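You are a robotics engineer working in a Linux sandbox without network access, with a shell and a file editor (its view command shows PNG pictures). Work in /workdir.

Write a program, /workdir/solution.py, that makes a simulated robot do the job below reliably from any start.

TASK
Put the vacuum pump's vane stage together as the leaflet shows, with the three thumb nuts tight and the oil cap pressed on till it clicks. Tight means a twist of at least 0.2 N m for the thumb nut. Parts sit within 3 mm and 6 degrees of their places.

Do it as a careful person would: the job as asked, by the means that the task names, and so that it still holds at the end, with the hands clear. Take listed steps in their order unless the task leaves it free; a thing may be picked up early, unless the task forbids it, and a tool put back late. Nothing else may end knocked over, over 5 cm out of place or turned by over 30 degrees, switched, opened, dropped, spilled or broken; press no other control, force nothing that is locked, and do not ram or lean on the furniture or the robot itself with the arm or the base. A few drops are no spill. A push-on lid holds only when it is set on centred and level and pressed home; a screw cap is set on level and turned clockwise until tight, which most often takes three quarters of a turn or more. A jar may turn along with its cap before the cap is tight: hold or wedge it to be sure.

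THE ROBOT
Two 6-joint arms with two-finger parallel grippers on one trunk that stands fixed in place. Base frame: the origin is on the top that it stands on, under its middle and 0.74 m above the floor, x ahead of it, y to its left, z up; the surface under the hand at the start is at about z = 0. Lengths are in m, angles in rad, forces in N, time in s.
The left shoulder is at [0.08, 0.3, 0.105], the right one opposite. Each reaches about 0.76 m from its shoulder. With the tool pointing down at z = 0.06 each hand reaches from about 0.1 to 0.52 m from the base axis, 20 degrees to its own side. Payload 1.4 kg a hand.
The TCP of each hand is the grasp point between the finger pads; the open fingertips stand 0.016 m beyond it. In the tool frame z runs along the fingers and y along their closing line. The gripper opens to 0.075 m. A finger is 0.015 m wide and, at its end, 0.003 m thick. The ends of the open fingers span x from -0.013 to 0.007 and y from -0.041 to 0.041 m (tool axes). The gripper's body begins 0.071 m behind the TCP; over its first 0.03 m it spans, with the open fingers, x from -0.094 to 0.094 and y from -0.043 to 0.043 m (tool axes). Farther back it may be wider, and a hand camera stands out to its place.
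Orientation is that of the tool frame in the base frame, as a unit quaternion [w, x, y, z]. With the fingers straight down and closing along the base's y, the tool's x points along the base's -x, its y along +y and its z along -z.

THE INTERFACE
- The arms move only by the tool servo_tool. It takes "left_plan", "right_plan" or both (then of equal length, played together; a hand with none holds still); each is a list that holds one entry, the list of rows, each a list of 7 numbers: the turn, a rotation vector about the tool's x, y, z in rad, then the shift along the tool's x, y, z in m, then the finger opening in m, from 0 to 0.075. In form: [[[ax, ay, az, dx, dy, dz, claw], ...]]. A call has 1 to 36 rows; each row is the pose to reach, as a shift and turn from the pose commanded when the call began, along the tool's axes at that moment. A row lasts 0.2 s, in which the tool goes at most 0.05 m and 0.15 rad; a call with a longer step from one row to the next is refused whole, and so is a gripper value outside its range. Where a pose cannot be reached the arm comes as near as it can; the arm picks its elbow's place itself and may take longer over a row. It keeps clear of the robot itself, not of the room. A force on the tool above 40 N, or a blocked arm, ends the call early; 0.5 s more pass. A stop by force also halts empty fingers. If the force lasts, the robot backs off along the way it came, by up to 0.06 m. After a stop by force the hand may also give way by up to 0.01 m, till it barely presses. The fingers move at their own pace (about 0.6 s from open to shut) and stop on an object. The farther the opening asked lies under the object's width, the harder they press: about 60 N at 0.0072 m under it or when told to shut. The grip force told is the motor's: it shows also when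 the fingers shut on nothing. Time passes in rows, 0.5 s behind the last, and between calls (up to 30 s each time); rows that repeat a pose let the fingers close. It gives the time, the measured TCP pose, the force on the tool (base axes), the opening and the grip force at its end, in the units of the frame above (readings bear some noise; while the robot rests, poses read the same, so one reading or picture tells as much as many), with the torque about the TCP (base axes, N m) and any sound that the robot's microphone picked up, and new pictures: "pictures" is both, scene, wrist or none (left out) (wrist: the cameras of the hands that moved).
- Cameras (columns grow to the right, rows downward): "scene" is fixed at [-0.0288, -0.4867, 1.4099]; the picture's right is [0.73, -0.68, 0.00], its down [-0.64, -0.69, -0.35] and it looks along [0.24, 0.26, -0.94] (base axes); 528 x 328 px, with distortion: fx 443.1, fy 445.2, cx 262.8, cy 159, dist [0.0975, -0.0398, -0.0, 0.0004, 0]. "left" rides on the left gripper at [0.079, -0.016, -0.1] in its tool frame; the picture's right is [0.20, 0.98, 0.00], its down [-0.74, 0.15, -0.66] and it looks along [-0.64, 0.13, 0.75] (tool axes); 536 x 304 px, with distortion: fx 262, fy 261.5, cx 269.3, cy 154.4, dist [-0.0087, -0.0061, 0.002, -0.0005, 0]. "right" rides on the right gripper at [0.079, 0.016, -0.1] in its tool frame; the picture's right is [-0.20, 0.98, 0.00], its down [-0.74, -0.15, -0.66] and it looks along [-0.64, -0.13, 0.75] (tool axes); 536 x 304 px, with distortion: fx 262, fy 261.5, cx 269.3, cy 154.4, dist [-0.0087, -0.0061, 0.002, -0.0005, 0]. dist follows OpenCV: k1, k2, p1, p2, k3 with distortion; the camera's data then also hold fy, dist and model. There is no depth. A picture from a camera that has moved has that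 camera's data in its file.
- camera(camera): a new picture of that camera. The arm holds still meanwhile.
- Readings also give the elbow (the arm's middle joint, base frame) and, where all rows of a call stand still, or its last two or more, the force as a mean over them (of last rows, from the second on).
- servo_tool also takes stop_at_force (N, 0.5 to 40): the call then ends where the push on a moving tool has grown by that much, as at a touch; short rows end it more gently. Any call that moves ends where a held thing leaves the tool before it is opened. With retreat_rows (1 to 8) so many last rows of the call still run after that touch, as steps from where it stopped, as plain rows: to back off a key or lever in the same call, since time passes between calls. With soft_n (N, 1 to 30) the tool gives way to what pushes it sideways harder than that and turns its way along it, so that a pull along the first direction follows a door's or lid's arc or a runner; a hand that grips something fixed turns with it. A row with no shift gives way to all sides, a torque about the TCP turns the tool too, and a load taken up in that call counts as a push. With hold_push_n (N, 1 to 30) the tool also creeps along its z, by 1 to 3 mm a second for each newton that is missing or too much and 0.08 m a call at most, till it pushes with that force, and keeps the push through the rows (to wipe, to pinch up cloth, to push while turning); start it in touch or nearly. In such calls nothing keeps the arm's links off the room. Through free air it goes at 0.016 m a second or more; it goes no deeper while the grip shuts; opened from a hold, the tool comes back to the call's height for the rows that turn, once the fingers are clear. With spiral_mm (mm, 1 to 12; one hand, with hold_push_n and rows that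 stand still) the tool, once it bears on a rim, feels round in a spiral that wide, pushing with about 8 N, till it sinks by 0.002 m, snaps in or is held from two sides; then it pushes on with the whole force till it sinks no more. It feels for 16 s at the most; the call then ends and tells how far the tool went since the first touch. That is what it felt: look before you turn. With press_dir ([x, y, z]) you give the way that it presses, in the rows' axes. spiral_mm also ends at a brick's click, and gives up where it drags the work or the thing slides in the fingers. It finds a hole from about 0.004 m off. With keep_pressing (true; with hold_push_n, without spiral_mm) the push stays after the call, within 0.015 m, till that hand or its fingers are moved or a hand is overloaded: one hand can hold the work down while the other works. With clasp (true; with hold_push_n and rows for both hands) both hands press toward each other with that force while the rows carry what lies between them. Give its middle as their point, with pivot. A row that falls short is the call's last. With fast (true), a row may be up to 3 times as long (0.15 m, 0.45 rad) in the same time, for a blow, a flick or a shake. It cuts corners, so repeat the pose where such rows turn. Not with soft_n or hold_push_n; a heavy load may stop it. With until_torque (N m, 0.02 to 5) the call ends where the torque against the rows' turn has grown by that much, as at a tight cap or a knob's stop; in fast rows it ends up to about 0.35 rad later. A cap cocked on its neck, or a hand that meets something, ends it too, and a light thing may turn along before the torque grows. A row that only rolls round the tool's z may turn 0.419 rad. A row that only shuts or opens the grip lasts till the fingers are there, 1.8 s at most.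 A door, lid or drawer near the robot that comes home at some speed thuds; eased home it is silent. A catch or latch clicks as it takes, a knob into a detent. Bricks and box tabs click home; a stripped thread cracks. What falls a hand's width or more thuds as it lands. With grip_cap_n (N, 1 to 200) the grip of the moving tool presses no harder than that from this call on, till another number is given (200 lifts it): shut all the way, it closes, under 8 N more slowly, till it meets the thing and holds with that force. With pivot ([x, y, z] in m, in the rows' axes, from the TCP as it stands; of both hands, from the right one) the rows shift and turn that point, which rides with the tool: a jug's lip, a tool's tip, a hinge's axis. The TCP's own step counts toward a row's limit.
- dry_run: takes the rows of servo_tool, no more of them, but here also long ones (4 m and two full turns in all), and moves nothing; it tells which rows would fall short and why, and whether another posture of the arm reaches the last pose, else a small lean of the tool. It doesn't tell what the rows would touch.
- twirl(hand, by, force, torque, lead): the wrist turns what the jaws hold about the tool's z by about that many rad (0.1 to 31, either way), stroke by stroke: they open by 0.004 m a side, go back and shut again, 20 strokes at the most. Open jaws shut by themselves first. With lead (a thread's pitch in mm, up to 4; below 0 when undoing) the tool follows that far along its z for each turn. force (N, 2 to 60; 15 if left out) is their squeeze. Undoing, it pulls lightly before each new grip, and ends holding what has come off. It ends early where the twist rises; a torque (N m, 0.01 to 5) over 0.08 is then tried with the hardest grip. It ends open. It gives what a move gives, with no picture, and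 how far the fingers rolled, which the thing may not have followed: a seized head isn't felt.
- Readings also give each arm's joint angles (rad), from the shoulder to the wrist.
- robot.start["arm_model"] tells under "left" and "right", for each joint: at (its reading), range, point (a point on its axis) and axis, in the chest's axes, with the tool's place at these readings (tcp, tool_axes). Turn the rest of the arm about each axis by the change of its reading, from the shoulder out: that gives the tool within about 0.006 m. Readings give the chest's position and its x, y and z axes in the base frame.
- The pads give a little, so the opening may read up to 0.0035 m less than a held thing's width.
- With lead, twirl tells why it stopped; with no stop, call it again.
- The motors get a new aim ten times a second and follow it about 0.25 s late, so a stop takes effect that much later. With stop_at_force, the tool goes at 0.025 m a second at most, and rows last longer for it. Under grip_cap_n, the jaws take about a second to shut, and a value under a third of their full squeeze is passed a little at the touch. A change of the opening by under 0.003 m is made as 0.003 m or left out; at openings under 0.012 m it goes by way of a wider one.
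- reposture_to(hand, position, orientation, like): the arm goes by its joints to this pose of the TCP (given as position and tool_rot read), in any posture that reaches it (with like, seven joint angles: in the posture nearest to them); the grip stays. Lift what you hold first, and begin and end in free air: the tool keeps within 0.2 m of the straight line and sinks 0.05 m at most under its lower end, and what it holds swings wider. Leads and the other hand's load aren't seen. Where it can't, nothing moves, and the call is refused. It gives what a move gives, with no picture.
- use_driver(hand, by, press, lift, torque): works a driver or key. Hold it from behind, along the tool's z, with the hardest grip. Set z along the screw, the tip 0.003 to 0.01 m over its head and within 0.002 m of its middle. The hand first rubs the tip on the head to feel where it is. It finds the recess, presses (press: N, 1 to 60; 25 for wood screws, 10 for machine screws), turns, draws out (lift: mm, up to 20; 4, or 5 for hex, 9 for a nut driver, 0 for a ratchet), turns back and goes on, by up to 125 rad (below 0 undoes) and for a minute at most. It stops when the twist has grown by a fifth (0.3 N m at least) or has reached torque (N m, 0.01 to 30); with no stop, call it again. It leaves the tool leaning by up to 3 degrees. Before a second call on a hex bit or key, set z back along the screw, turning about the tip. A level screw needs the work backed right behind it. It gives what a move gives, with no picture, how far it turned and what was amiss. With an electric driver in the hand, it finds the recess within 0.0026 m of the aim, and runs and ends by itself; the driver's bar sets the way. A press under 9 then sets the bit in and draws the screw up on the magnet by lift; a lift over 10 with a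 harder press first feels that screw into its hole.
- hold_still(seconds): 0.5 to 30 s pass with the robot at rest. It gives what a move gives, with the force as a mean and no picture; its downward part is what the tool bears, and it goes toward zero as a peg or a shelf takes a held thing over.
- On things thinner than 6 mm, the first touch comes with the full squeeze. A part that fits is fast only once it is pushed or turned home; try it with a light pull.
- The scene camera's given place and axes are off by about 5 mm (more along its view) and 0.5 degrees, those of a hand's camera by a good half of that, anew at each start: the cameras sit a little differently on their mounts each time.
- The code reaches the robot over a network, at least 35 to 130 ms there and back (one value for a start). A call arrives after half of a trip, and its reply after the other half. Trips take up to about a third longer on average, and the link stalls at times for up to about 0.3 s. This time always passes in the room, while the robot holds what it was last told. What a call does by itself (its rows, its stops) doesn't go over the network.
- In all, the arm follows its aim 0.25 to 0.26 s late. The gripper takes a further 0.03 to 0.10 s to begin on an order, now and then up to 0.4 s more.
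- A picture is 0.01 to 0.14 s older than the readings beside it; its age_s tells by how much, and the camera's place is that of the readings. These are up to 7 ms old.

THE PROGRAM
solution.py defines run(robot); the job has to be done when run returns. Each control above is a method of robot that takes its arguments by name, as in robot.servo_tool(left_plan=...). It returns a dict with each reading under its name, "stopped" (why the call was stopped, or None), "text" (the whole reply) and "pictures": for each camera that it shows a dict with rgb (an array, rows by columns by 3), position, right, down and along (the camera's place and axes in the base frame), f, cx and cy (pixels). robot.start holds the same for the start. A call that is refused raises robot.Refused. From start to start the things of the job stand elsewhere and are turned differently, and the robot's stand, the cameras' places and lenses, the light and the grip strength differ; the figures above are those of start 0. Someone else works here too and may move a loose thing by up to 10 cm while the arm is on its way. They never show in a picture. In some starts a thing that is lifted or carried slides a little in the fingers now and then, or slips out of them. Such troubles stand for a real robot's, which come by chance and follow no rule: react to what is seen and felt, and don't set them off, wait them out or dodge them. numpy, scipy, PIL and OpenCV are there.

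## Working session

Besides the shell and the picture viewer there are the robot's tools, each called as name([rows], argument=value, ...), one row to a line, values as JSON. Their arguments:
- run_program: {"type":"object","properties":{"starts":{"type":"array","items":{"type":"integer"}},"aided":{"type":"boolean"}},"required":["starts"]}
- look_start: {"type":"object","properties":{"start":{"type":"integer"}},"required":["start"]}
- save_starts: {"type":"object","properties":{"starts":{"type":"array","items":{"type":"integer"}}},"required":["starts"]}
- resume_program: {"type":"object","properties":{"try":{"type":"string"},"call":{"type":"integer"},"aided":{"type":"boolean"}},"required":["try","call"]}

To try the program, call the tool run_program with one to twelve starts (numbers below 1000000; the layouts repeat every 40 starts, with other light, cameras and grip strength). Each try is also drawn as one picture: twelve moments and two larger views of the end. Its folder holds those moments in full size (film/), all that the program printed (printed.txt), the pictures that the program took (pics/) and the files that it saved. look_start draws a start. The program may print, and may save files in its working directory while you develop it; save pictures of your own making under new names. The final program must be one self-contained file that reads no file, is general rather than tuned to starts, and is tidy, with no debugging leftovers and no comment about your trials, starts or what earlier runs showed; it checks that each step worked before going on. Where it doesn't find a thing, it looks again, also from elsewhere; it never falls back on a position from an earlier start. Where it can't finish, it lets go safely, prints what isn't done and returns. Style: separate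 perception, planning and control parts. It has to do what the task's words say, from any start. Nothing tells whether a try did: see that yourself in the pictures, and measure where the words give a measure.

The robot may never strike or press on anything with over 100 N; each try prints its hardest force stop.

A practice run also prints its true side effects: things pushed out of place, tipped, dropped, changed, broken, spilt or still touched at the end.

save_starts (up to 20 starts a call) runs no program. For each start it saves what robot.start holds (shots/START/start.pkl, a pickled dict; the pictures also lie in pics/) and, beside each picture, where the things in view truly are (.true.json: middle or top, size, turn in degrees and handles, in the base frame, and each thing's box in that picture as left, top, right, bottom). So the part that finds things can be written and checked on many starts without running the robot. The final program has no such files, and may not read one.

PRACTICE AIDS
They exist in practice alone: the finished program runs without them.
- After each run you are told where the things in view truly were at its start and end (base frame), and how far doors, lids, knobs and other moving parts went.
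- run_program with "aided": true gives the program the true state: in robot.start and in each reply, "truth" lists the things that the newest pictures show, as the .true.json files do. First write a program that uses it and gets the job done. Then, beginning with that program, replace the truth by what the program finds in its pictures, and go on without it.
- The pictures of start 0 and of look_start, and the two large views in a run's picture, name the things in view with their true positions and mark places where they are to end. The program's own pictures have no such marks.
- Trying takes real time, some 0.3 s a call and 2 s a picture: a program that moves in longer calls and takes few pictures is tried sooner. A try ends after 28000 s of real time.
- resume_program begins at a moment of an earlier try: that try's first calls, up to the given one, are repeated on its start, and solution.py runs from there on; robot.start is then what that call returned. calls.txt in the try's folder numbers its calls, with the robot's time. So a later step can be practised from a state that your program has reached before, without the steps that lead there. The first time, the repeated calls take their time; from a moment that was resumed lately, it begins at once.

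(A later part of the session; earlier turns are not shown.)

run_program(starts=[403,408,412,417,421,426,430,435,439,441,446,474], aided=false)

```text
start 403: the program ran to its end; ended at 1397 s after 528 calls; force stops 0; side effects: none; picture: runs/055_start403/film.png
truly, at the start (base frame, m): dowel pin middle [0.38, 0.232, 0.021], turned -90.0 degrees; dowel pin middle [0.38, 0.188, 0.021], turned -90.0 degrees; slotted rotor middle [0.478, 0.175, 0.014], turned 81.0 degrees; stator ring middle [0.172, 0.109, 0.014], turned -57.0 degrees; end cover middle [0.408, -0.412, 0.016], turned 167.0 degrees; thumb nut middle [0.143, -0.024, 0.011], turned -1.0 degrees; thumb nut middle [0.403, 0.02, 0.011], turned -49.0 degrees; thumb nut middle [0.29, 0.046, 0.011], turned -160.0 degrees; oil cap middle [0.335, 0.159, 0.008], turned -97.0 degrees; leaflet middle [0.633, -0.278, 0.133], turned -92.0 degrees; oil can middle [0.66, 0.4, 0.093], turned -75.0 degrees
truly, at the end (base frame, m): dowel pin middle [0.323, -0.059, 0.057], turned 151.0 degrees; stator ring middle [0.309, -0.1, 0.066], turned -90.0 degrees; end cover middle [0.295, -0.108, 0.095], turned 150.0 degrees; thumb nut middle [0.347, -0.1, 0.099], turned -133.0 degrees; thumb nut middle [0.277, -0.141, 0.099], turned -105.0 degrees; thumb nut middle [0.277, -0.059, 0.099], turned 171.0 degrees; oil cap middle [0.3, -0.099, 0.11], turned -147.0 degrees
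The vane stage is together, the nuts are tight and the cap is on.

start 408: the program ran to its end; ended at 1388 s after 550 calls; force stops 0; side effects: none; picture: runs/055_start408/film.png
truly, at the start (base frame, m): slotted rotor middle [0.503, 0.503, 0.014], turned -44.0 degrees; stator ring middle [0.218, 0.383, 0.014], turned 77.0 degrees; vane middle [0.23, 0.017, 0.018], turned 0.0 degrees; vane middle [0.23, -0.021, 0.018], turned 0.0 degrees; vane middle [0.23, -0.059, 0.018], turned 0.0 degrees; vane middle [0.23, -0.097, 0.018], turned 0.0 degrees; end cover middle [0.119, 0.126, 0.016], turned 121.0 degrees; thumb nut middle [0.378, 0.037, 0.011], turned 50.0 degrees; thumb nut middle [0.305, -0.037, 0.011], turned -14.0 degrees; thumb nut middle [0.438, 0.199, 0.011], turned 92.0 degrees; oil cap middle [0.245, 0.593, 0.008], turned 108.0 degrees; parts bin middle [0.62, -0.38, 0.063], turned -92.0 degrees; leaflet middle [0.57, -0.06, 0.133], turned -96.0 degrees
truly, at the end (base frame, m): dowel pin middle [0.323, 0.159, 0.057], turned -149.0 degrees; stator ring middle [0.309, 0.2, 0.066], turned -90.0 degrees; end cover middle [0.31, 0.201, 0.095], turned -90.0 degrees; thumb nut middle [0.277, 0.241, 0.099], turned 108.0 degrees; thumb nut middle [0.347, 0.2, 0.099], turned -49.0 degrees; thumb nut middle [0.277, 0.159, 0.099], turned 72.0 degrees; oil cap middle [0.3, 0.201, 0.11], turned 134.0 degrees
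The vane stage is together, the nuts are tight and the cap is on.

start 412: the program ran to its end; ended at 1393 s after 540 calls; force stops 0; side effects: none; picture: runs/055_start412/film.png
truly, at the start (base frame, m): dowel pin middle [0.38, 0.632, 0.021], turned -90.0 degrees; dowel pin middle [0.38, 0.588, 0.021], turned -90.0 degrees; slotted rotor middle [0.301, 0.463, 0.014], turned 69.0 degrees; stator ring middle [0.424, 0.246, 0.014], turned -77.0 degrees; end cover middle [0.339, -0.1, 0.016], turned -148.0 degrees; thumb nut middle [0.294, 0.162, 0.011], turned -83.0 degrees; thumb nut middle [0.165, 0.383, 0.011], turned -115.0 degrees; thumb nut middle [0.103, 0.04, 0.011], turned -172.0 degrees; oil cap middle [0.067, 0.506, 0.008], turned -96.0 degrees; parts bin middle [0.62, -0.28, 0.063], turned -92.0 degrees; leaflet middle [0.625, 0.073, 0.133], turned -90.0 degrees
truly, at the end (base frame, m): dowel pin middle [0.323, 0.259, 0.057], turned -16.0 degrees; stator ring middle [0.309, 0.3, 0.066], turned -90.0 degrees; end cover middle [0.31, 0.301, 0.095], turned -90.0 degrees; thumb nut middle [0.347, 0.3, 0.099], turned -118.0 degrees; thumb nut middle [0.277, 0.259, 0.099], turned -84.0 degrees; thumb nut middle [0.277, 0.341, 0.099], turned 47.0 degrees; oil cap middle [0.3, 0.301, 0.11], turned 142.0 degrees
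stator ring: it is not where it seemed to be
The vane stage is together, the nuts are tight and the cap is on.

start 417: the program ran to its end; ended at 1344 s after 512 calls; force stops 0; side effects: none; picture: runs/055_start417/film.png
truly, at the start (base frame, m): dowel pin middle [0.38, 0.232, 0.021], turned -90.0 degrees; dowel pin middle [0.38, 0.188, 0.021], turned -90.0 degrees; slotted rotor middle [0.291, 0.284, 0.014], turned 27.0 degrees; stator ring middle [0.252, 0.097, 0.014], turned -86.0 degrees; end cover middle [0.338, -0.535, 0.016], turned 130.0 degrees; thumb nut middle [0.41, 0.003, 0.011], turned -79.0 degrees; thumb nut middle [0.415, -0.114, 0.011], turned -138.0 degrees; thumb nut middle [0.425, -0.046, 0.011], turned 113.0 degrees; oil cap middle [0.13, -0.087, 0.008], turned 132.0 degrees; leaflet middle [0.571, -0.259, 0.133], turned -91.0 degrees; oil can middle [0.66, 0.4, 0.093], turned -75.0 degrees
truly, at the end (base frame, m): dowel pin middle [0.323, -0.059, 0.057], turned -47.0 degrees; dowel pin middle [0.323, -0.141, 0.057], turned -32.0 degrees; slotted rotor middle [0.297, -0.1, 0.066], turned -90.0 degrees; stator ring middle [0.309, -0.1, 0.066], turned -90.0 degrees; vane middle [0.297, -0.081, 0.066], turned 90.0 degrees; vane middle [0.278, -0.1, 0.066], turned 1.0 degrees; vane middle [0.314, -0.099, 0.066], turned 1.0 degrees; vane middle [0.297, -0.118, 0.066], turned 90.0 degrees; end cover middle [0.295, -0.108, 0.095], turned 150.0 degrees; thumb nut middle [0.347, -0.1, 0.099], turned -148.0 degrees; thumb nut middle [0.277, -0.141, 0.099], turned -59.0 degrees; thumb nut middle [0.277, -0.059, 0.099], turned 55.0 degrees; oil cap middle [0.3, -0.099, 0.11], turned 179.0 degrees; leaflet middle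 [0.571, -0.259, 0.133], turned -91.0 degrees
The vane stage is together, the nuts are tight and the cap is on.

start 421: the program ran to its end; ended at 1390 s after 550 calls; force stops 0; side effects: none; picture: runs/055_start421/film.png
truly, at the start (base frame, m): dowel pin middle [0.38, 0.132, 0.021], turned -90.0 degrees; slotted rotor middle [0.225, 0.014, 0.014], turned -148.0 degrees; stator ring middle [0.11, -0.137, 0.014], turned -109.0 degrees; vane middle [0.23, -0.383, 0.018], turned 0.0 degrees; vane middle [0.23, -0.421, 0.018], turned 0.0 degrees; vane middle [0.23, -0.459, 0.018], turned 0.0 degrees; vane middle [0.23, -0.497, 0.018], turned 0.0 degrees; end cover middle [0.129, -0.436, 0.016], turned 14.0 degrees; thumb nut middle [0.516, -0.194, 0.011], turned -40.0 degrees; thumb nut middle [0.352, -0.379, 0.011], turned -49.0 degrees; thumb nut middle [0.331, -0.023, 0.011], turned -19.0 degrees; oil cap middle [0.448, -0.259, 0.008], turned -38.0 degrees; leaflet middle [0.623, -0.459, 0.133], turned -89.0 degrees; oil can middle [0.66, 0.3, 0.093], turned -75.0 degrees
truly, at the end (base frame, m): stator ring middle [0.309, -0.2, 0.066], turned -90.0 degrees; end cover middle [0.295, -0.191, 0.095], turned 30.0 degrees; thumb nut middle [0.277, -0.241, 0.099], turned -150.0 degrees; leaflet middle [0.623, -0.459, 0.133], turned -89.0 degrees
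The vane stage is together, the nuts are tight and the cap is on.

start 426: the program ran to its end; ended at 1537 s after 681 calls; force stops 0; side effects: none; picture: runs/055_start426/film.png
truly, at the start (base frame, m): dowel pin middle [0.38, 0.332, 0.021], turned -90.0 degrees; dowel pin middle [0.38, 0.288, 0.021], turned -90.0 degrees; stator ring middle [0.261, 0.197, 0.014], turned -37.0 degrees; vane middle [0.23, -0.183, 0.018], turned 0.0 degrees; vane middle [0.23, -0.221, 0.018], turned 0.0 degrees; vane middle [0.23, -0.259, 0.018], turned 0.0 degrees; vane middle [0.23, -0.297, 0.018], turned 0.0 degrees; end cover middle [0.342, -0.334, 0.016], turned -76.0 degrees; thumb nut middle [0.442, 0.062, 0.011], turned -1.0 degrees; thumb nut middle [0.082, -0.085, 0.011], turned 64.0 degrees; thumb nut middle [0.363, -0.178, 0.011], turned -37.0 degrees; oil cap middle [0.369, 0.181, 0.008], turned -103.0 degrees; leaflet middle [0.56, -0.227, 0.133], turned -92.0 degrees; oil can middle [0.66, 0.5, 0.093], turned -75.0 degrees; parts bin middle [0.62, -0.58, 0.063], turned -92.0 degrees
truly, at the end (base frame, m): stator ring middle [0.309, 0.0, 0.066], turned -90.0 degrees; end cover middle [0.31, 0.001, 0.095], turned -90.0 degrees; thumb nut middle [0.277, 0.041, 0.099], turned 32.0 degrees; thumb nut middle [0.277, -0.041, 0.099], turned 3.0 degrees; thumb nut middle [0.347, 0.0, 0.099], turned 134.0 degrees; oil cap middle [0.3, 0.001, 0.11], turned -120.0 degrees; leaflet middle [0.56, -0.227, 0.133], turned -92.0 degrees
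stator ring: it is not where it seemed to be
The vane stage is together, the nuts are tight and the cap is on.

start 430: the program ran to its end; ended at 1519 s after 696 calls; force stops 0; side effects: none; picture: runs/055_start430/film.png
truly, at the start (base frame, m): dowel pin middle [0.38, 0.332, 0.021], turned -90.0 degrees; dowel pin middle [0.38, 0.288, 0.021], turned -90.0 degrees; slotted rotor middle [0.481, 0.362, 0.014], turned -179.0 degrees; stator ring middle [0.156, 0.108, 0.014], turned -39.0 degrees; end cover middle [0.319, -0.443, 0.016], turned 84.0 degrees; thumb nut middle [0.282, 0.128, 0.011], turned 94.0 degrees; thumb nut middle [0.097, -0.102, 0.011], turned -19.0 degrees; thumb nut middle [0.397, -0.126, 0.011], turned 178.0 degrees; oil cap middle [0.168, -0.093, 0.008], turned -54.0 degrees; leaflet middle [0.589, -0.2, 0.133], turned -89.0 degrees; oil can middle [0.66, 0.5, 0.093], turned -75.0 degrees; parts bin middle [0.62, -0.58, 0.063], turned -92.0 degrees
truly, at the end (base frame, m): dowel pin middle [0.323, 0.041, 0.057], turned 165.0 degrees; stator ring middle [0.309, 0.0, 0.066], turned -90.0 degrees; end cover middle [0.295, 0.009, 0.095], turned 30.0 degrees; thumb nut middle [0.277, 0.041, 0.099], turned 4.0 degrees; thumb nut middle [0.347, 0.0, 0.099], turned 0.0 degrees; thumb nut middle [0.277, -0.041, 0.099], turned -74.0 degrees; oil cap middle [0.3, 0.001, 0.11], turned 5.0 degrees
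The vane stage is together, the nuts are tight and the cap is on.

start 435: the program ran to its end; ended at 1472 s after 619 calls; force stops 0; side effects: none; picture: runs/055_start435/film.png
truly, at the start (base frame, m): dowel pin middle [0.38, 0.332, 0.021], turned -90.0 degrees; dowel pin middle [0.38, 0.288, 0.021], turned -90.0 degrees; slotted rotor middle [0.544, 0.236, 0.014], turned -137.0 degrees; stator ring middle [0.297, 0.193, 0.014], turned -118.0 degrees; vane middle [0.23, -0.259, 0.018], turned 0.0 degrees; vane middle [0.23, -0.297, 0.018], turned 0.0 degrees; end cover middle [0.374, -0.196, 0.016], turned 175.0 degrees; thumb nut middle [0.42, -0.347, 0.011], turned -107.0 degrees; thumb nut middle [0.176, -0.015, 0.011], turned -143.0 degrees; thumb nut middle [0.313, -0.34, 0.011], turned -82.0 degrees; oil cap middle [0.108, 0.161, 0.008], turned 164.0 degrees; leaflet middle [0.579, -0.196, 0.133], turned -85.0 degrees; oil can middle [0.66, 0.5, 0.093], turned -75.0 degrees; parts bin middle [0.62, -0.58, 0.063], turned -92.0 degrees
truly, at the end (base frame, m): dowel pin middle [0.323, -0.04, 0.057], turned 122.0 degrees; stator ring middle [0.309, 0.0, 0.066], turned -90.0 degrees; end cover middle [0.295, -0.008, 0.095], turned 150.0 degrees; thumb nut middle [0.277, 0.041, 0.099], turned -103.0 degrees; thumb nut middle [0.347, 0.0, 0.099], turned 121.0 degrees; thumb nut middle [0.277, -0.041, 0.099], turned -38.0 degrees; oil cap middle [0.3, 0.001, 0.11], turned 33.0 degrees
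The vane stage is together, the nuts are tight and the cap is on.

start 439: the program ran to its end; ended at 3176 s after 1126 calls; force stops 0; side effects: none; picture: runs/055_start439/film.png
truly, at the start (base frame, m): slotted rotor middle [0.304, 0.167, 0.014], turned -47.0 degrees; stator ring middle [0.16, -0.024, 0.014], turned -8.0 degrees; vane middle [0.23, -0.383, 0.018], turned 0.0 degrees; vane middle [0.23, -0.421, 0.018], turned 0.0 degrees; vane middle [0.23, -0.459, 0.018], turned 0.0 degrees; vane middle [0.23, -0.497, 0.018], turned 0.0 degrees; end cover middle [0.33, -0.589, 0.016], turned -59.0 degrees; thumb nut middle [0.322, -0.43, 0.011], turned -145.0 degrees; thumb nut middle [0.374, -0.105, 0.011], turned 58.0 degrees; thumb nut middle [0.065, -0.51, 0.011], turned 152.0 degrees; oil cap middle [0.285, 0.034, 0.008], turned 119.0 degrees; oil can middle [0.66, 0.3, 0.093], turned -75.0 degrees; leaflet middle [0.574, -0.411, 0.133], turned -94.0 degrees
truly, at the end (base frame, m): stator ring middle [0.309, -0.2, 0.066], turned -90.0 degrees; end cover middle [0.296, -0.208, 0.097], turned 150.0 degrees; thumb nut middle [0.347, -0.2, 0.099], turned 69.0 degrees; thumb nut middle [0.374, -0.105, 0.011], turned 58.0 degrees; thumb nut middle [0.279, -0.363, 0.012], turned 88.0 degrees; oil cap middle [0.285, 0.034, 0.008], turned 119.0 degrees; leaflet middle [0.574, -0.411, 0.133], turned -94.0 degrees
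thumb nut: it does not come tight
thumb nut: it does not go in
thumb nut: it does not go in
thumb nut: it does not go in
thumb nut: it does not go in
thumb nut: it does not go in
thumb nut: it does not go in
thumb nut: it does not go in
thumb nut: it does not go in
thumb nut: it does not go in
thumb nut: it does not go in
thumb nut: it does not go in
thumb nut: it does not go in
thumb nut: it does not go in
thumb nut: it does not go in
thumb nut: it is not where it seemed to be
thumb nut: giving up
Not done: 3 x thumb nut, 1 x oil cap.

start 441: the program ran to its end; ended at 1430 s after 595 calls; force stops 0; side effects: none; picture: runs/055_start441/film.png
truly, at the start (base frame, m): dowel pin middle [0.38, 0.132, 0.021], turned -90.0 degrees; dowel pin middle [0.38, 0.088, 0.021], turned -90.0 degrees; slotted rotor middle [0.568, -0.001, 0.014], turned -143.0 degrees; stator ring middle [0.266, 0.148, 0.014], turned -156.0 degrees; vane middle [0.23, -0.383, 0.018], turned 0.0 degrees; vane middle [0.23, -0.421, 0.018], turned 0.0 degrees; vane middle [0.23, -0.459, 0.018], turned 0.0 degrees; vane middle [0.23, -0.497, 0.018], turned 0.0 degrees; end cover middle [0.342, -0.426, 0.016], turned 174.0 degrees; thumb nut middle [0.092, -0.459, 0.011], turned 121.0 degrees; thumb nut middle [0.192, -0.133, 0.011], turned -104.0 degrees; thumb nut middle [0.36, -0.008, 0.011], turned 19.0 degrees; oil cap middle [0.297, -0.055, 0.008], turned 24.0 degrees; oil can middle [0.66, 0.3, 0.093], turned -75.0 degrees
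truly, at the end (base frame, m): dowel pin middle [0.323, -0.241, 0.057], turned 167.0 degrees; dowel pin middle [0.323, -0.159, 0.057], turned -164.0 degrees; slotted rotor middle [0.297, -0.2, 0.066], turned 180.0 degrees; stator ring middle [0.309, -0.2, 0.066], turned -90.0 degrees; vane middle [0.296, -0.22, 0.066], turned 90.0 degrees; vane middle [0.279, -0.199, 0.066], turned 0.0 degrees; vane middle [0.315, -0.2, 0.066], turned -1.0 degrees; vane middle [0.297, -0.182, 0.066], turned 90.0 degrees; end cover middle [0.295, -0.208, 0.096], turned 150.0 degrees; thumb nut middle [0.277, -0.241, 0.099], turned 168.0 degrees; thumb nut middle [0.277, -0.159, 0.099], turned 166.0 degrees; thumb nut middle [0.347, -0.2, 0.099], turned 146.0 degrees; oil cap middle [0.3, -0.199, 0.11], turned -5.0 degrees; leaflet middle [0.58, -0.357, 0.133], turned -101.0 degrees
The vane stage is together, the nuts are tight and the cap is on.

start 446: the program ran to its end; ended at 1699 s after 691 calls; force stops 0; side effects: none; picture: runs/055_start446/film.png
truly, at the start (base frame, m): dowel pin middle [0.38, 0.332, 0.021], turned -90.0 degrees; dowel pin middle [0.38, 0.288, 0.021], turned -90.0 degrees; slotted rotor middle [0.263, 0.456, 0.014], turned 41.0 degrees; stator ring middle [0.258, 0.258, 0.014], turned 65.0 degrees; vane middle [0.23, -0.183, 0.018], turned 0.0 degrees; vane middle [0.23, -0.221, 0.018], turned 0.0 degrees; vane middle [0.23, -0.259, 0.018], turned 0.0 degrees; vane middle [0.23, -0.297, 0.018], turned 0.0 degrees; end cover middle [0.37, -0.274, 0.016], turned 170.0 degrees; thumb nut middle [0.337, -0.135, 0.011], turned -29.0 degrees; thumb nut middle [0.116, -0.095, 0.011], turned 81.0 degrees; thumb nut middle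 [0.331, -0.39, 0.011], turned -6.0 degrees; leaflet middle [0.59, -0.207, 0.133], turned -89.0 degrees; oil can middle [0.66, 0.5, 0.093], turned -75.0 degrees; parts bin middle [0.62, -0.58, 0.063], turned -92.0 degrees
truly, at the end (base frame, m): stator ring middle [0.309, 0.0, 0.066], turned -90.0 degrees; end cover middle [0.295, -0.008, 0.095], turned 150.0 degrees; thumb nut middle [0.347, 0.0, 0.099], turned 171.0 degrees; thumb nut middle [0.277, -0.041, 0.099], turned -10.0 degrees; thumb nut middle [0.277, 0.041, 0.099], turned 100.0 degrees; oil cap middle [0.3, 0.001, 0.11], turned -104.0 degrees
thumb nut: it slipped out of the fingers
thumb nut: it does not go in
The vane stage is together, the nuts are tight and the cap is on.

start 474: the program ran to its end; ended at 1357 s after 517 calls; force stops 0; side effects: none; picture: runs/055_start474/film.png
truly, at the start (base frame, m): slotted rotor middle [0.103, -0.163, 0.014], turned -80.0 degrees; stator ring middle [0.341, -0.096, 0.014], turned 63.0 degrees; vane middle [0.23, -0.483, 0.018], turned 0.0 degrees; vane middle [0.23, -0.521, 0.018], turned 0.0 degrees; vane middle [0.23, -0.559, 0.018], turned 0.0 degrees; vane middle [0.23, -0.597, 0.018], turned 0.0 degrees; end cover middle [0.343, -0.498, 0.016], turned 132.0 degrees; thumb nut middle [0.064, -0.478, 0.011], turned -69.0 degrees; thumb nut middle [0.147, -0.28, 0.011], turned 28.0 degrees; oil cap middle [0.433, -0.252, 0.008], turned 34.0 degrees; leaflet middle [0.583, -0.426, 0.133], turned -84.0 degrees; oil can middle [0.66, 0.2, 0.093], turned -75.0 degrees
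truly, at the end (base frame, m): dowel pin middle [0.323, -0.259, 0.057], turned -76.0 degrees; dowel pin middle [0.323, -0.341, 0.057], turned -46.0 degrees; stator ring middle [0.309, -0.3, 0.066], turned -90.0 degrees; end cover middle [0.295, -0.308, 0.095], turned 150.0 degrees; thumb nut middle [0.277, -0.259, 0.099], turned 89.0 degrees; thumb nut middle [0.347, -0.3, 0.099], turned -50.0 degrees; thumb nut middle [0.277, -0.341, 0.099], turned 122.0 degrees; oil cap middle [0.3, -0.299, 0.11], turned -97.0 degrees; leaflet middle [0.583, -0.426, 0.133], turned -84.0 degrees
thumb nut: it is not where it seemed to be
thumb nut: the fingers do not get to it
The vane stage is together, the nuts are tight and the cap is on.
```

```bash
cd /workdir && sed -n '/def shows_in_seat/,$p' solution.py; ls runs/055_start439 runs/055_start439/film; ls runs/055_start439/pics | wc -l; head -c 600 runs/055_start439/calls.txt; cat dev/pm.py
```

```text
    def shows_in_seat(self, thing, seat):
        """Whether the newest picture shows it. Of a vane that is home, only a brown patch in the slot shows."""
        if thing.kind is not VANE or thing.seen and seat.offset(thing)[5] > 0.007:
            return thing.seen
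        thing.put(seat.parent, seat.local, spread(1, 1, 0.6, 0.5))
        return self.world.shows_colour(thing, VANE.crowns)

    def tamp(self, arm, thing, seat):
        """Presses on a thing with the shut fingertips. Returns the height over the seat at which they feel it."""
        hand = arm.hand
        tips = self.planner.fingertips_on(hand, thing)
        self.travel(arm, hand.joints_for(shift(0, 0, APPROACH) @ thing.pose() @ tips), 0.0, look=True)
        self.close_in(arm, lambda: thing.pose() @ shift(0, 0, 0.004) @ tips, 1.5 * MM)
        arm.move(seat.pose() @ tips, learn=False)
        arm.press(seat.push or 10)
        height = (hand.pose() - seat.pose() @ tips)[2, 3]
        if height > -2 * HOME:  # else they have slid off it
            thing.put(seat.parent, seat.local @ shift(0, 0, max(height, 0.0)), spread(1, 1, 0.6, 1))
        arm.rise(APPROACH, look=True)
        return height

    # ---- the nuts

    def screw_down(self, seat):
        """Turns a nut clockwise, stroke by stroke, till it is down and withstands twice the least twist,
        or till the fingers have slid round it for more than a turn under one and a half times that."""
        nut, slid = seat.thing, 0.0
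        hand, grips = self.planner.stroke(nut, seat)
        arm, sweep, free_turn = self.use(hand), len(grips) * NUT_STEP, 0.0 if seat.done else THREAD
        self.get_bearings(arm, seat.parent, hand.joints_for(seat.pose() @ grips[0]))
        self.travel(arm, hand.joints_for(seat.pose(APPROACH) @ grips[0]), NUT_OPENING, look=True)
        for turned in np.arange(0, free_turn + 6 * np.pi, sweep):
            self.close_in(arm, lambda: seat.pose() @ grips[0], 2.5 * MM)
            arm.shut_on(NUT.widths[0])
            path = np.r_[[hand.q], hand.joints_for(seat.pose() @ grips[1:])]
            withstood = arm.wring(path, 2.1 * TIGHT, briskly=turned < free_turn)
            slid += sweep * (withstood > 1.5 * TIGHT)
            arm.rest(NUT_OPENING, rows=3)
            self.world.belief.loosen(nut.slot, spread(0, 0, 0, 0.7))
            way_back = path[norm(path - hand.q).argmin():0:-1]
            arm.follow(np.r_[[hand.q], way_back, [hand.joints_for(seat.pose() @ grips[0])]], look=True)
            if seat.offset(nut)[5] < HOME and (withstood >= 2.1 * TIGHT or slid > 3 * np.pi):
                arm.rise(APPROACH)
                return
        raise Trouble("it does not come tight")


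def run(robot):
    """Does the job. If not even its first part goes in, the table may have been misread, and it begins afresh."""
    for seed in range(2):
        job = Job(robot, seed)
        try:
            job.assemble()
        except (Impasse, robot.Refused) as reason:
            print(reason)
        job.finish()
        if job.to_do != PARTS:
            break
    job.report()
runs/055_start439:
calls.txt
film
film.png
pics
printed.txt
solution.py

runs/055_start439/film:
00_0s.png
01_88s.png
02_154s.png
03_304s.png
04_487s.png
05_844s.png
06_1045s.png
07_1441s.png
08_1778s.png
09_2433s.png
10_2848s.png
11_3176s.png
1322
1 1.2 s hold_still
2 2.3 s hold_still
3 3.1 s reposture_to
4 6.5 s servo_tool
5 7.6 s reposture_to
6 11.0 s servo_tool
7 12.3 s reposture_to
8 16.5 s servo_tool
9 26.8 s reposture_to
10 29.2 s servo_tool
11 34.6 s reposture_to
12 37.5 s servo_tool
13 43.5 s reposture_to
14 47.9 s servo_tool
15 51.5 s reposture_to
16 56.5 s servo_tool
17 60.0 s reposture_to
18 62.2 s servo_tool
19 63.6 s dry_run
20 71.7 s servo_tool
21 75.8 s servo_tool
22 77.0 s reposture_to
23 81.2 s servo_tool
24 82.2 s reposture_to
25 84.2 s servo_tool
26 85.8 s servo_tool
27 88.1 s servo_tool
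28 89.3 s reposture_to
29 92.9import glob,cv2,numpy as np,os,sys
r,_,st=sys.argv[1].partition(':'); d=glob.glob(f'/workdir/runs/{int(r):03d}_start{st}')[0]
a,b=int(sys.argv[2]),int(sys.argv[3]); step=int(sys.argv[4]) if len(sys.argv)>4 else 1
fs=sorted(glob.glob(d+'/pics/*.png'),key=lambda f:int(os.path.basename(f).split('_')[0]))
sel=[f for f in fs if a<=int(os.path.basename(f).split('_')[0])<=b and 'scene' not in f][::step][:16]
ims=[]
for f in sel:
    im=cv2.resize(cv2.imread(f),(375,213),interpolation=cv2.INTER_AREA); n,h=os.path.basename(f).split('_'); cv2.putText(im,n+h[0],(5,205),0,0.7,(0,0,255),2); ims.append(im)
while len(ims)%4: ims.append(ims[0]*0)
cv2.imwrite('/workdir/tmp/a.png',np.vstack([np.hstack(ims[i:i+4]) for i in range(0,len(ims),4)]))
```

View /workdir/runs/055_start439/film.png

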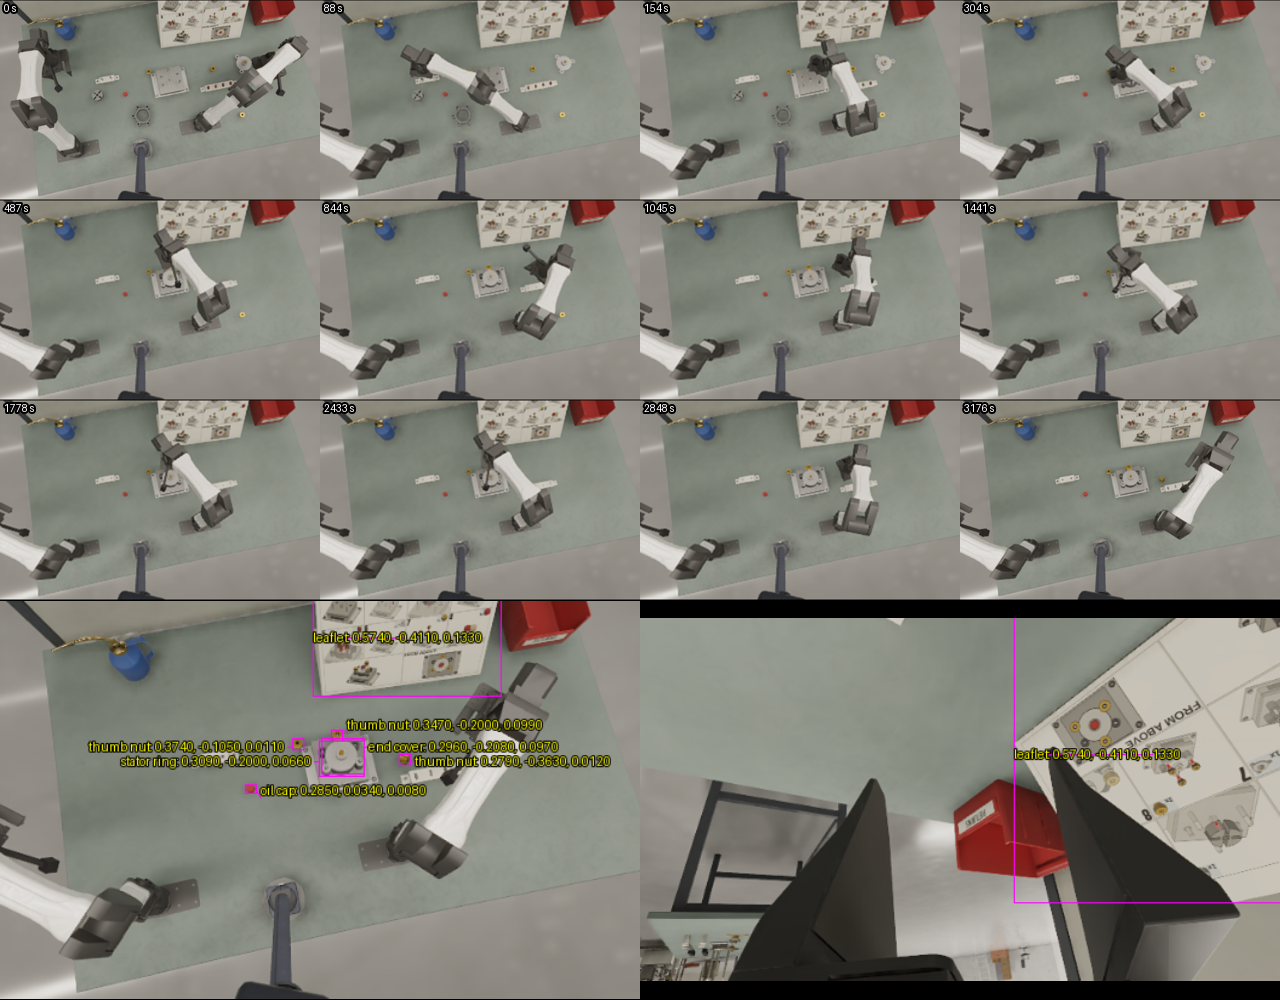

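```bash
cd /workdir && awk '$2>470 && $2<1000' runs/055_start439/calls.txt | awk '{printf "%s:%s:%s ", $1,$2,substr($4,1,3)} END{print ""}'; ls runs/055_start439/pics | head -8; ls runs/055_start439/pics | tail -4; cat runs/055_start439/pics/$(ls runs/055_start439/pics | grep json | sed -n 200p)
```

```text
204:470.3:ser 205:471.5:rep 206:473.1:ser 207:474.8:ser 208:476.3:ser 209:477.1:rep 210:478.3:ser 211:479.7:ser 212:481.1:ser 213:482.5:ser 214:483.9:ser 215:485.3:ser 216:486.7:ser 217:488.1:ser 218:489.5:ser 219:490.9:ser 220:492.3:ser 221:493.7:ser 222:494.9:ser 223:496.1:ser 224:502.5:ser 225:503.7:rep 226:505.3:ser 227:507.0:ser 228:508.3:ser 229:509.1:rep 230:510.3:ser 231:511.7:ser 232:513.1:ser 233:514.5:ser 234:516.0:ser 235:517.5:ser 236:518.9:ser 237:520.3:ser 238:521.7:ser 239:523.1:ser 240:524.6:ser 241:526.1:ser 242:527.3:ser 243:528.5:ser 244:534.9:ser 245:536.0:rep 246:537.6:ser 247:539.3:ser 248:542.6:ser 249:543.4:rep 250:544.6:ser 251:546.0:ser 252:547.4:ser 253:548.8:ser 254:550.1:ser 255:551.5:ser 256:552.9:ser 257:554.4:ser 258:555.8:ser 259:557.2:ser 260:558.4:ser 261:564.8:ser 262:566.0:rep 263:567.6:ser 264:569.3:ser 265:576.5:ser 266:577.3:rep 267:578.7:ser 268:585.2:ser 269:586.4:rep 270:588.0:ser 271:590.0:ser 272:591.9:ser 273:593.8:ser 274:599.1:ser 275:599.9:rep 276:601.1:ser 277:602.5:ser 278:603.9:ser 279:605.3:ser 280:606.8:ser 281:608.2:ser 282:609.4:ser 283:610.5:ser 284:617.0:ser 285:618.1:rep 286:619.7:ser 287:621.5:ser 288:628.0:ser 289:628.9:rep 290:630.3:ser 291:636.7:ser 292:637.8:rep 293:639.4:ser 294:647.5:ser 295:648.3:rep 296:649.7:ser 297:656.1:ser 298:657.2:rep 299:658.8:ser 300:665.2:ser 301:666.1:rep 302:667.5:ser 303:673.9:ser 304:675.0:rep 305:676.6:ser 306:683.0:ser 307:683.8:rep 308:685.2:ser 309:691.6:ser 310:692.8:rep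 311:694.4:ser 312:702.5:ser 313:703.4:rep 314:704.8:ser 315:711.2:ser 316:712.3:rep 317:713.9:ser 318:723.1:ser 319:723.9:rep 320:725.3:ser 321:731.5:ser 322:732.7:rep 323:734.5:ser 324:735.7:ser 325:736.9:ser 326:738.1:ser 327:739.3:ser 328:740.5:ser 329:741.7:ser 330:743.7:ser 331:745.5:ser 332:746.6:ser 333:747.9:ser 334:749.0:ser 335:750.6:ser 336:752.6:ser 337:754.3:ser 338:755.5:ser 339:756.7:ser 340:758.0:ser 341:759.6:ser 342:761.3:ser 343:762.5:ser 344:763.7:ser 345:764.9:ser 346:766.8:ser 347:768.5:ser 348:769.7:ser 349:770.9:ser 350:772.2:ser 351:773.8:ser 352:775.5:ser 353:776.7:ser 354:777.9:ser 355:779.1:ser 356:780.7:ser 357:783.1:ser 358:785.1:ser 359:788.2:ser 360:789.6:rep 361:794.2:ser 362:795.5:rep 363:799.6:ser 364:801.9:rep 365:807.1:ser 366:809.3:rep 367:813.7:ser 368:815.6:rep 369:822.4:ser 370:824.6:rep 371:826.8:ser 372:828.7:rep 373:831.0:ser 374:834.3:ser 375:837.7:ser 376:842.5:ser 377:844.3:rep 378:846.5:ser 379:848.6:rep 380:851.0:ser 381:854.7:ser 382:856.9:rep 383:861.4:ser 384:863.9:rep 385:864.0:dry 386:870.4:ser 387:871.4:rep 388:873.4:ser 389:874.9:ser 390:877.0:ser 391:882.1:ser 392:883.4:rep 393:885.2:ser 394:887.2:ser 395:889.3:ser 396:891.3:ser 397:893.4:ser 398:895.6:ser 399:912.8:ser 400:914.0:rep 401:915.6:ser 402:917.6:ser 403:919.9:ser 404:937.1:ser 405:938.3:rep 406:939.9:ser 407:942.1:ser 408:944.2:ser 409:946.4:ser 410:963.6:ser 411:964.9:rep 412:966.7:ser 413:968.7:ser 414:970.7:ser 415:972.8:ser 416:974.8:ser 417:992.4:ser 418:993.6:rep 419:995.6:ser 420:997.6:ser 
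000_left.json
000_left.png
000_right.json
000_right.png
000_scene.json
000_scene.png
004_left.json
004_left.png
995_right.json
995_right.png
997_right.json
997_right.png
{"position": [0.2134, -0.1799, 0.2102], "right": [0.202, 0.9768, 0.0715], "down": [0.5581, -0.1747, 0.8111], "along": [0.8048, -0.1239, -0.5805], "f": 262.0, "cx": 269.3, "cy": 154.4, "fy": 261.5, "dist": [-0.0087, -0.0061, 0.002, -0.0005, 0], "model": "radial", "age_s": 0.111}
```

```bash
cd /workdir && python dev/pm.py 55:439 274 358 2
```

```text
(no output)
```

View /workdir/tmp/a.png

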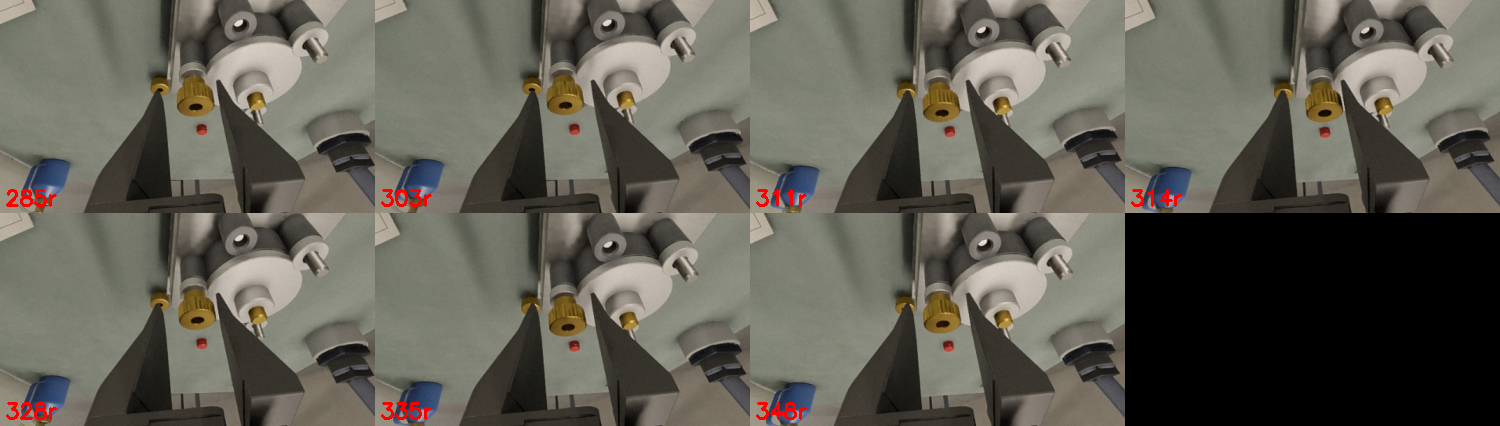

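```bash
cd /workdir && python dev/pm.py 55:439 140 274 3 && cp tmp/a.png tmp/b.png && python dev/pm.py 55:439 355 420 2 && awk '$2>330 && $2<471' runs/055_start439/calls.txt | awk '{printf "%s:%s:%s ", $1,$2,substr($4,1,3)} END{print ""}'
```

```text
142:331.4:ser 143:333.4:ser 144:334.9:ser 145:336.9:ser 146:337.7:dry 147:343.4:ser 148:344.3:rep 149:346.3:ser 150:347.9:ser 151:349.9:ser 152:357.8:ser 153:358.9:rep 154:360.7:ser 155:362.7:ser 156:364.9:ser 157:366.4:ser 158:368.4:ser 159:370.2:dry 160:374.0:ser 161:375.0:rep 162:377.1:ser 163:378.7:ser 164:380.7:ser 165:384.0:ser 166:385.2:rep 167:386.8:ser 168:388.7:ser 169:390.3:ser 170:392.3:ser 171:398.3:ser 172:399.4:rep 173:401.4:ser 174:403.1:ser 175:410.7:ser 176:411.6:rep 177:413.0:ser 178:419.4:ser 179:420.5:rep 180:422.1:ser 181:429.4:ser 182:430.1:rep 183:431.6:ser 184:438.1:ser 185:439.3:rep 186:440.9:ser 187:442.6:ser 188:443.9:ser 189:444.7:rep 190:445.9:ser 191:447.3:ser 192:448.7:ser 193:450.1:ser 194:451.5:ser 195:452.9:ser 196:454.3:ser 197:455.7:ser 198:457.1:ser 199:458.5:ser 200:459.9:ser 201:461.3:ser 202:462.5:ser 203:463.7:ser 204:470.3:ser 
```

View /workdir/tmp/b.png

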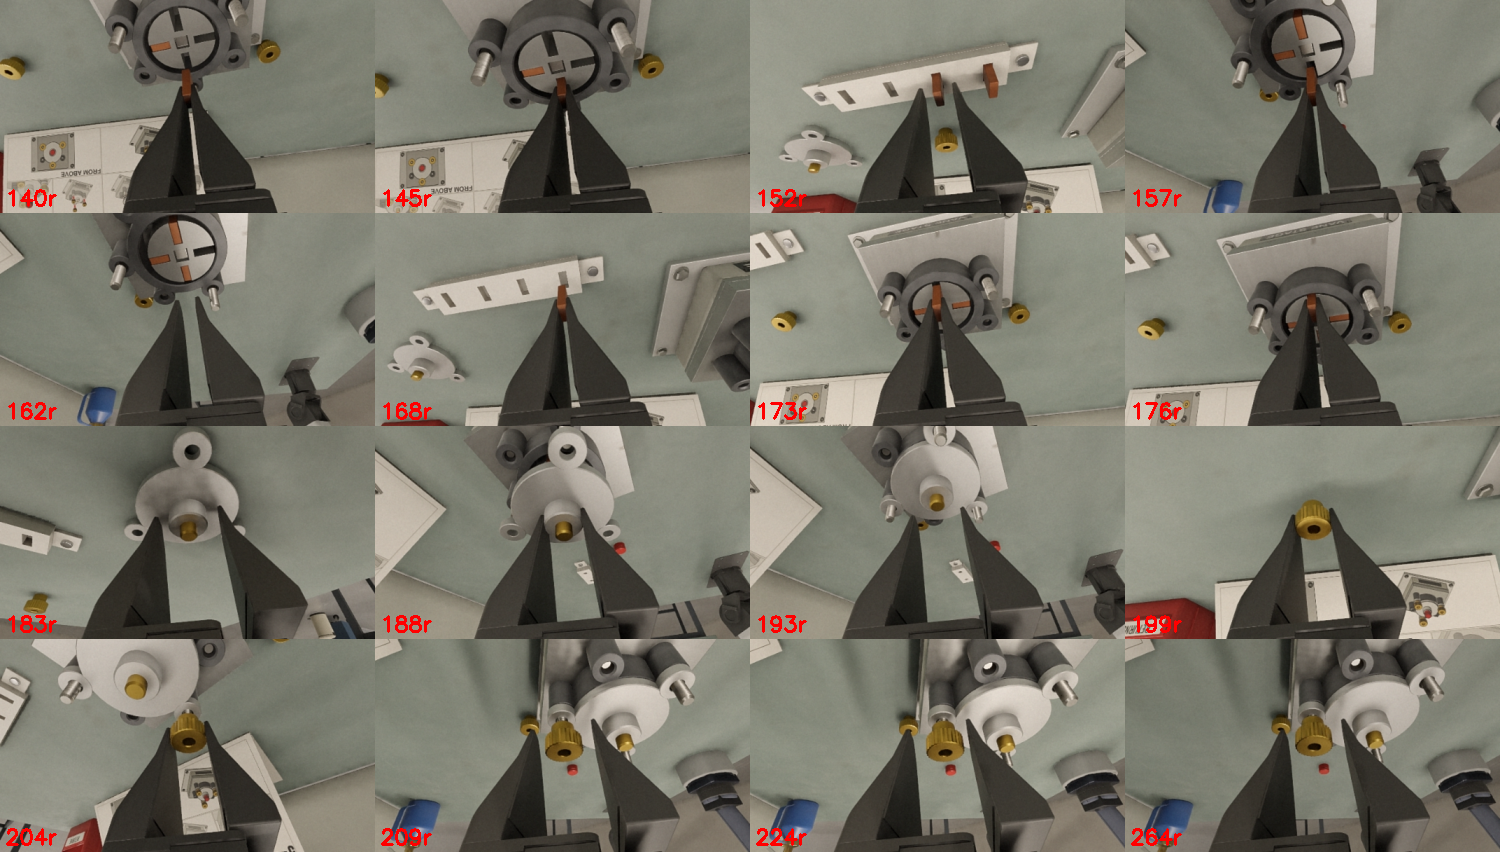

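View /workdir/tmp/a.png

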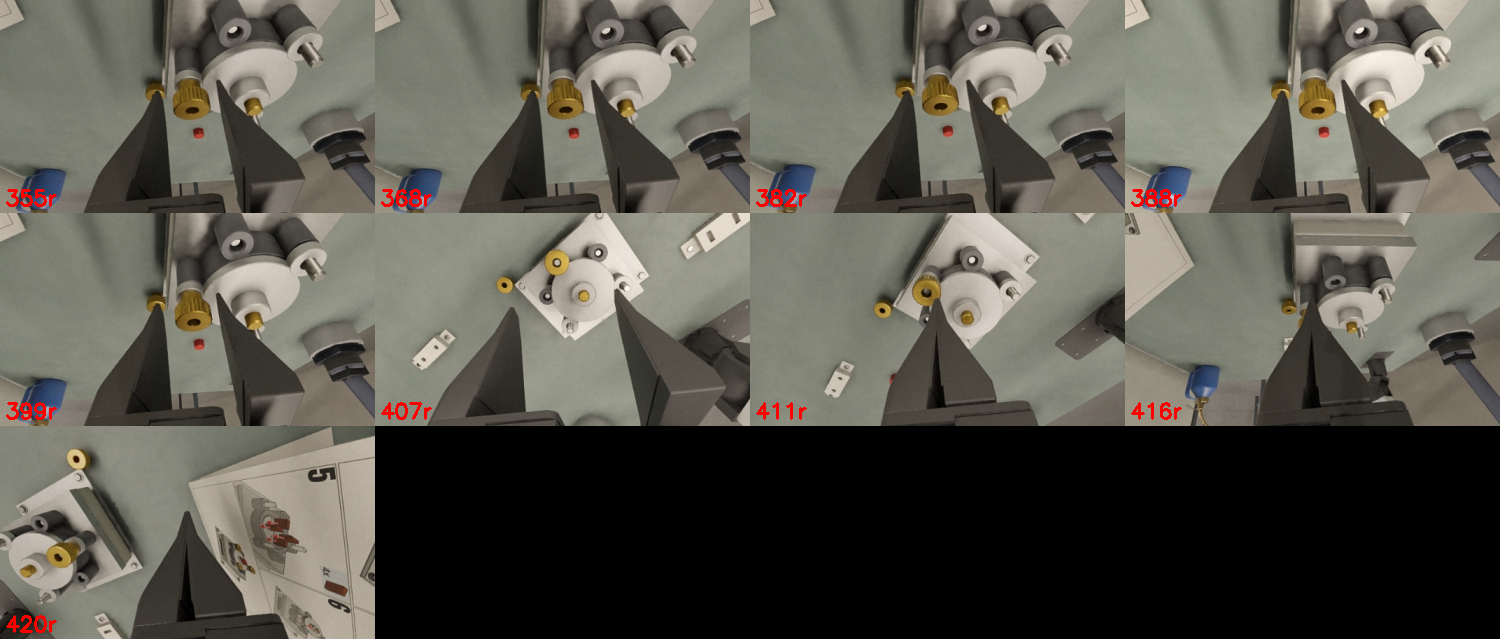

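```bash
cd /workdir && cat dev/picrep.py; ls runs/055_start439/pics | grep png | sed 's/_.*//' | sort -n | tail -1; ls runs/055_start439/pics | grep png | sed 's/_.*//' | sort -n | awk '$1>195 && $1<425' | tr '\n' ' '; sed -n '/def sight(self/,/def may_lean/p' src/35_world.py | head -5; ls dev
```

```text
from cp import *
import json,os
def pictures(run):
    r,_,st=run.partition(':'); d=glob.glob(f'/workdir/runs/{int(r):03d}_start{st}')[0]
    for f in sorted(glob.glob(d+'/pics/*.png')):
        n,h=os.path.basename(f)[:-4].split('_')
        if h=='scene' or int(n)==0: continue
        j=json.load(open(f[:-3]+'json')); j['rgb']=cv2.imread(f)[...,::-1].copy()
        yield int(n),h,j
def picrep(run,last,verbose=True,seed=0,quiet=False):
    rng=np.random.default_rng(seed)
    w=World(); nominal={h:w.hands[h].camera.local.copy() for h in w.hands}; N=[0]
    def tr(what,*a):
        if what=='sight':
            hand,thing,fit,T,cov=a; d=untwist(inverse(T)@fit.T)
            if verbose: print(N[0],f'     see {thing.name[:9]:9s} sup {fit.support:.2f} len {fit.length:4.0f} chi {fit.surprise(T,cov):5.1f}',np.r_[d[:3]/DEG,d[3:]/MM].round(1))
        elif not quiet: print(N[0],what,*a)
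    sol.trace=tr
    for view,(n,h,j) in enumerate(pictures(run),-2):
        if n>last: break
        N[0]=f'{n}{h[0]}'; hand=w.hands[h]
        cam=pose(Rotation.from_matrix(np.c_[j['right'],j['down'],j['along']]).as_matrix(),j['position'])
        hand.moved_to(hand.chain.joints(cam@inverse(nominal[h]))+rng.normal(0,4e-4*(seed>0),6)); hand.gap=0.075 if view<0 else 0.0
        w.look(hand,j)
        if view<0: continue
        missing=lambda:[k for k,c in ON_THE_TABLE.items() if len(w.all(k))<c]
        for kind in missing():
            if kind is LEAFLET and view>=8: continue
            w.lenience[kind]=kind.lenience*np.interp(view,(3,9,24),(0,.65,1))
            while kind in missing() and w.discover(kind): pass
        if not missing(): print('all found at',n); break
    for h in w.hands.values(): quiet or print(h.name,(h.errors[:2]/DEG).round(1).tolist())
    return w
if __name__=='__main__': picrep(sys.argv[1],int(sys.argv[2]),seed=int((sys.argv+[0])[3]))
1199
197 199 200 203 204 206 207 209 215 221 224 243 245 264 266 285 287 303 305 311 313 314 315 328 330 335 342 348 355 361 368 377 382 383 388 394 399 404 407 409 411 414 416 418 420 422 423 424     def sight(self, hand, thing, overview):
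        """Fits a known thing to the newest picture. Tells whether it is there; None if that doesn't show."""
        T, J = self.belief.relation(hand.camera, thing)
        cov = J @ self.belief.cov @ J.T
        doubt = np.sqrt(np.trace(cov[3:, 3:]))
__pycache__
capres.py
clean.py
cp.py
dbig.py
dpin.py
drep
drop.py
e1.py
e10.py
e11.py
e2.py
e3.py
e4.py
e5.py
e6.py
e7.py
e8.py
e9.py
ed.py
edge.py
full.py
harness.py
kin.py
layouts.py
ld.py
mc.py
mkset.py
mo.py
pfoot.py
picrep.py
plot.py
pm.py
probe.py
rep
replay.py
res.py
sim.py
sm
sol.py
sol_a.py
sol_b.py
sol_c.py
sol_d.py
surv.py
survrep.py
tr
truth.py
view.py
```

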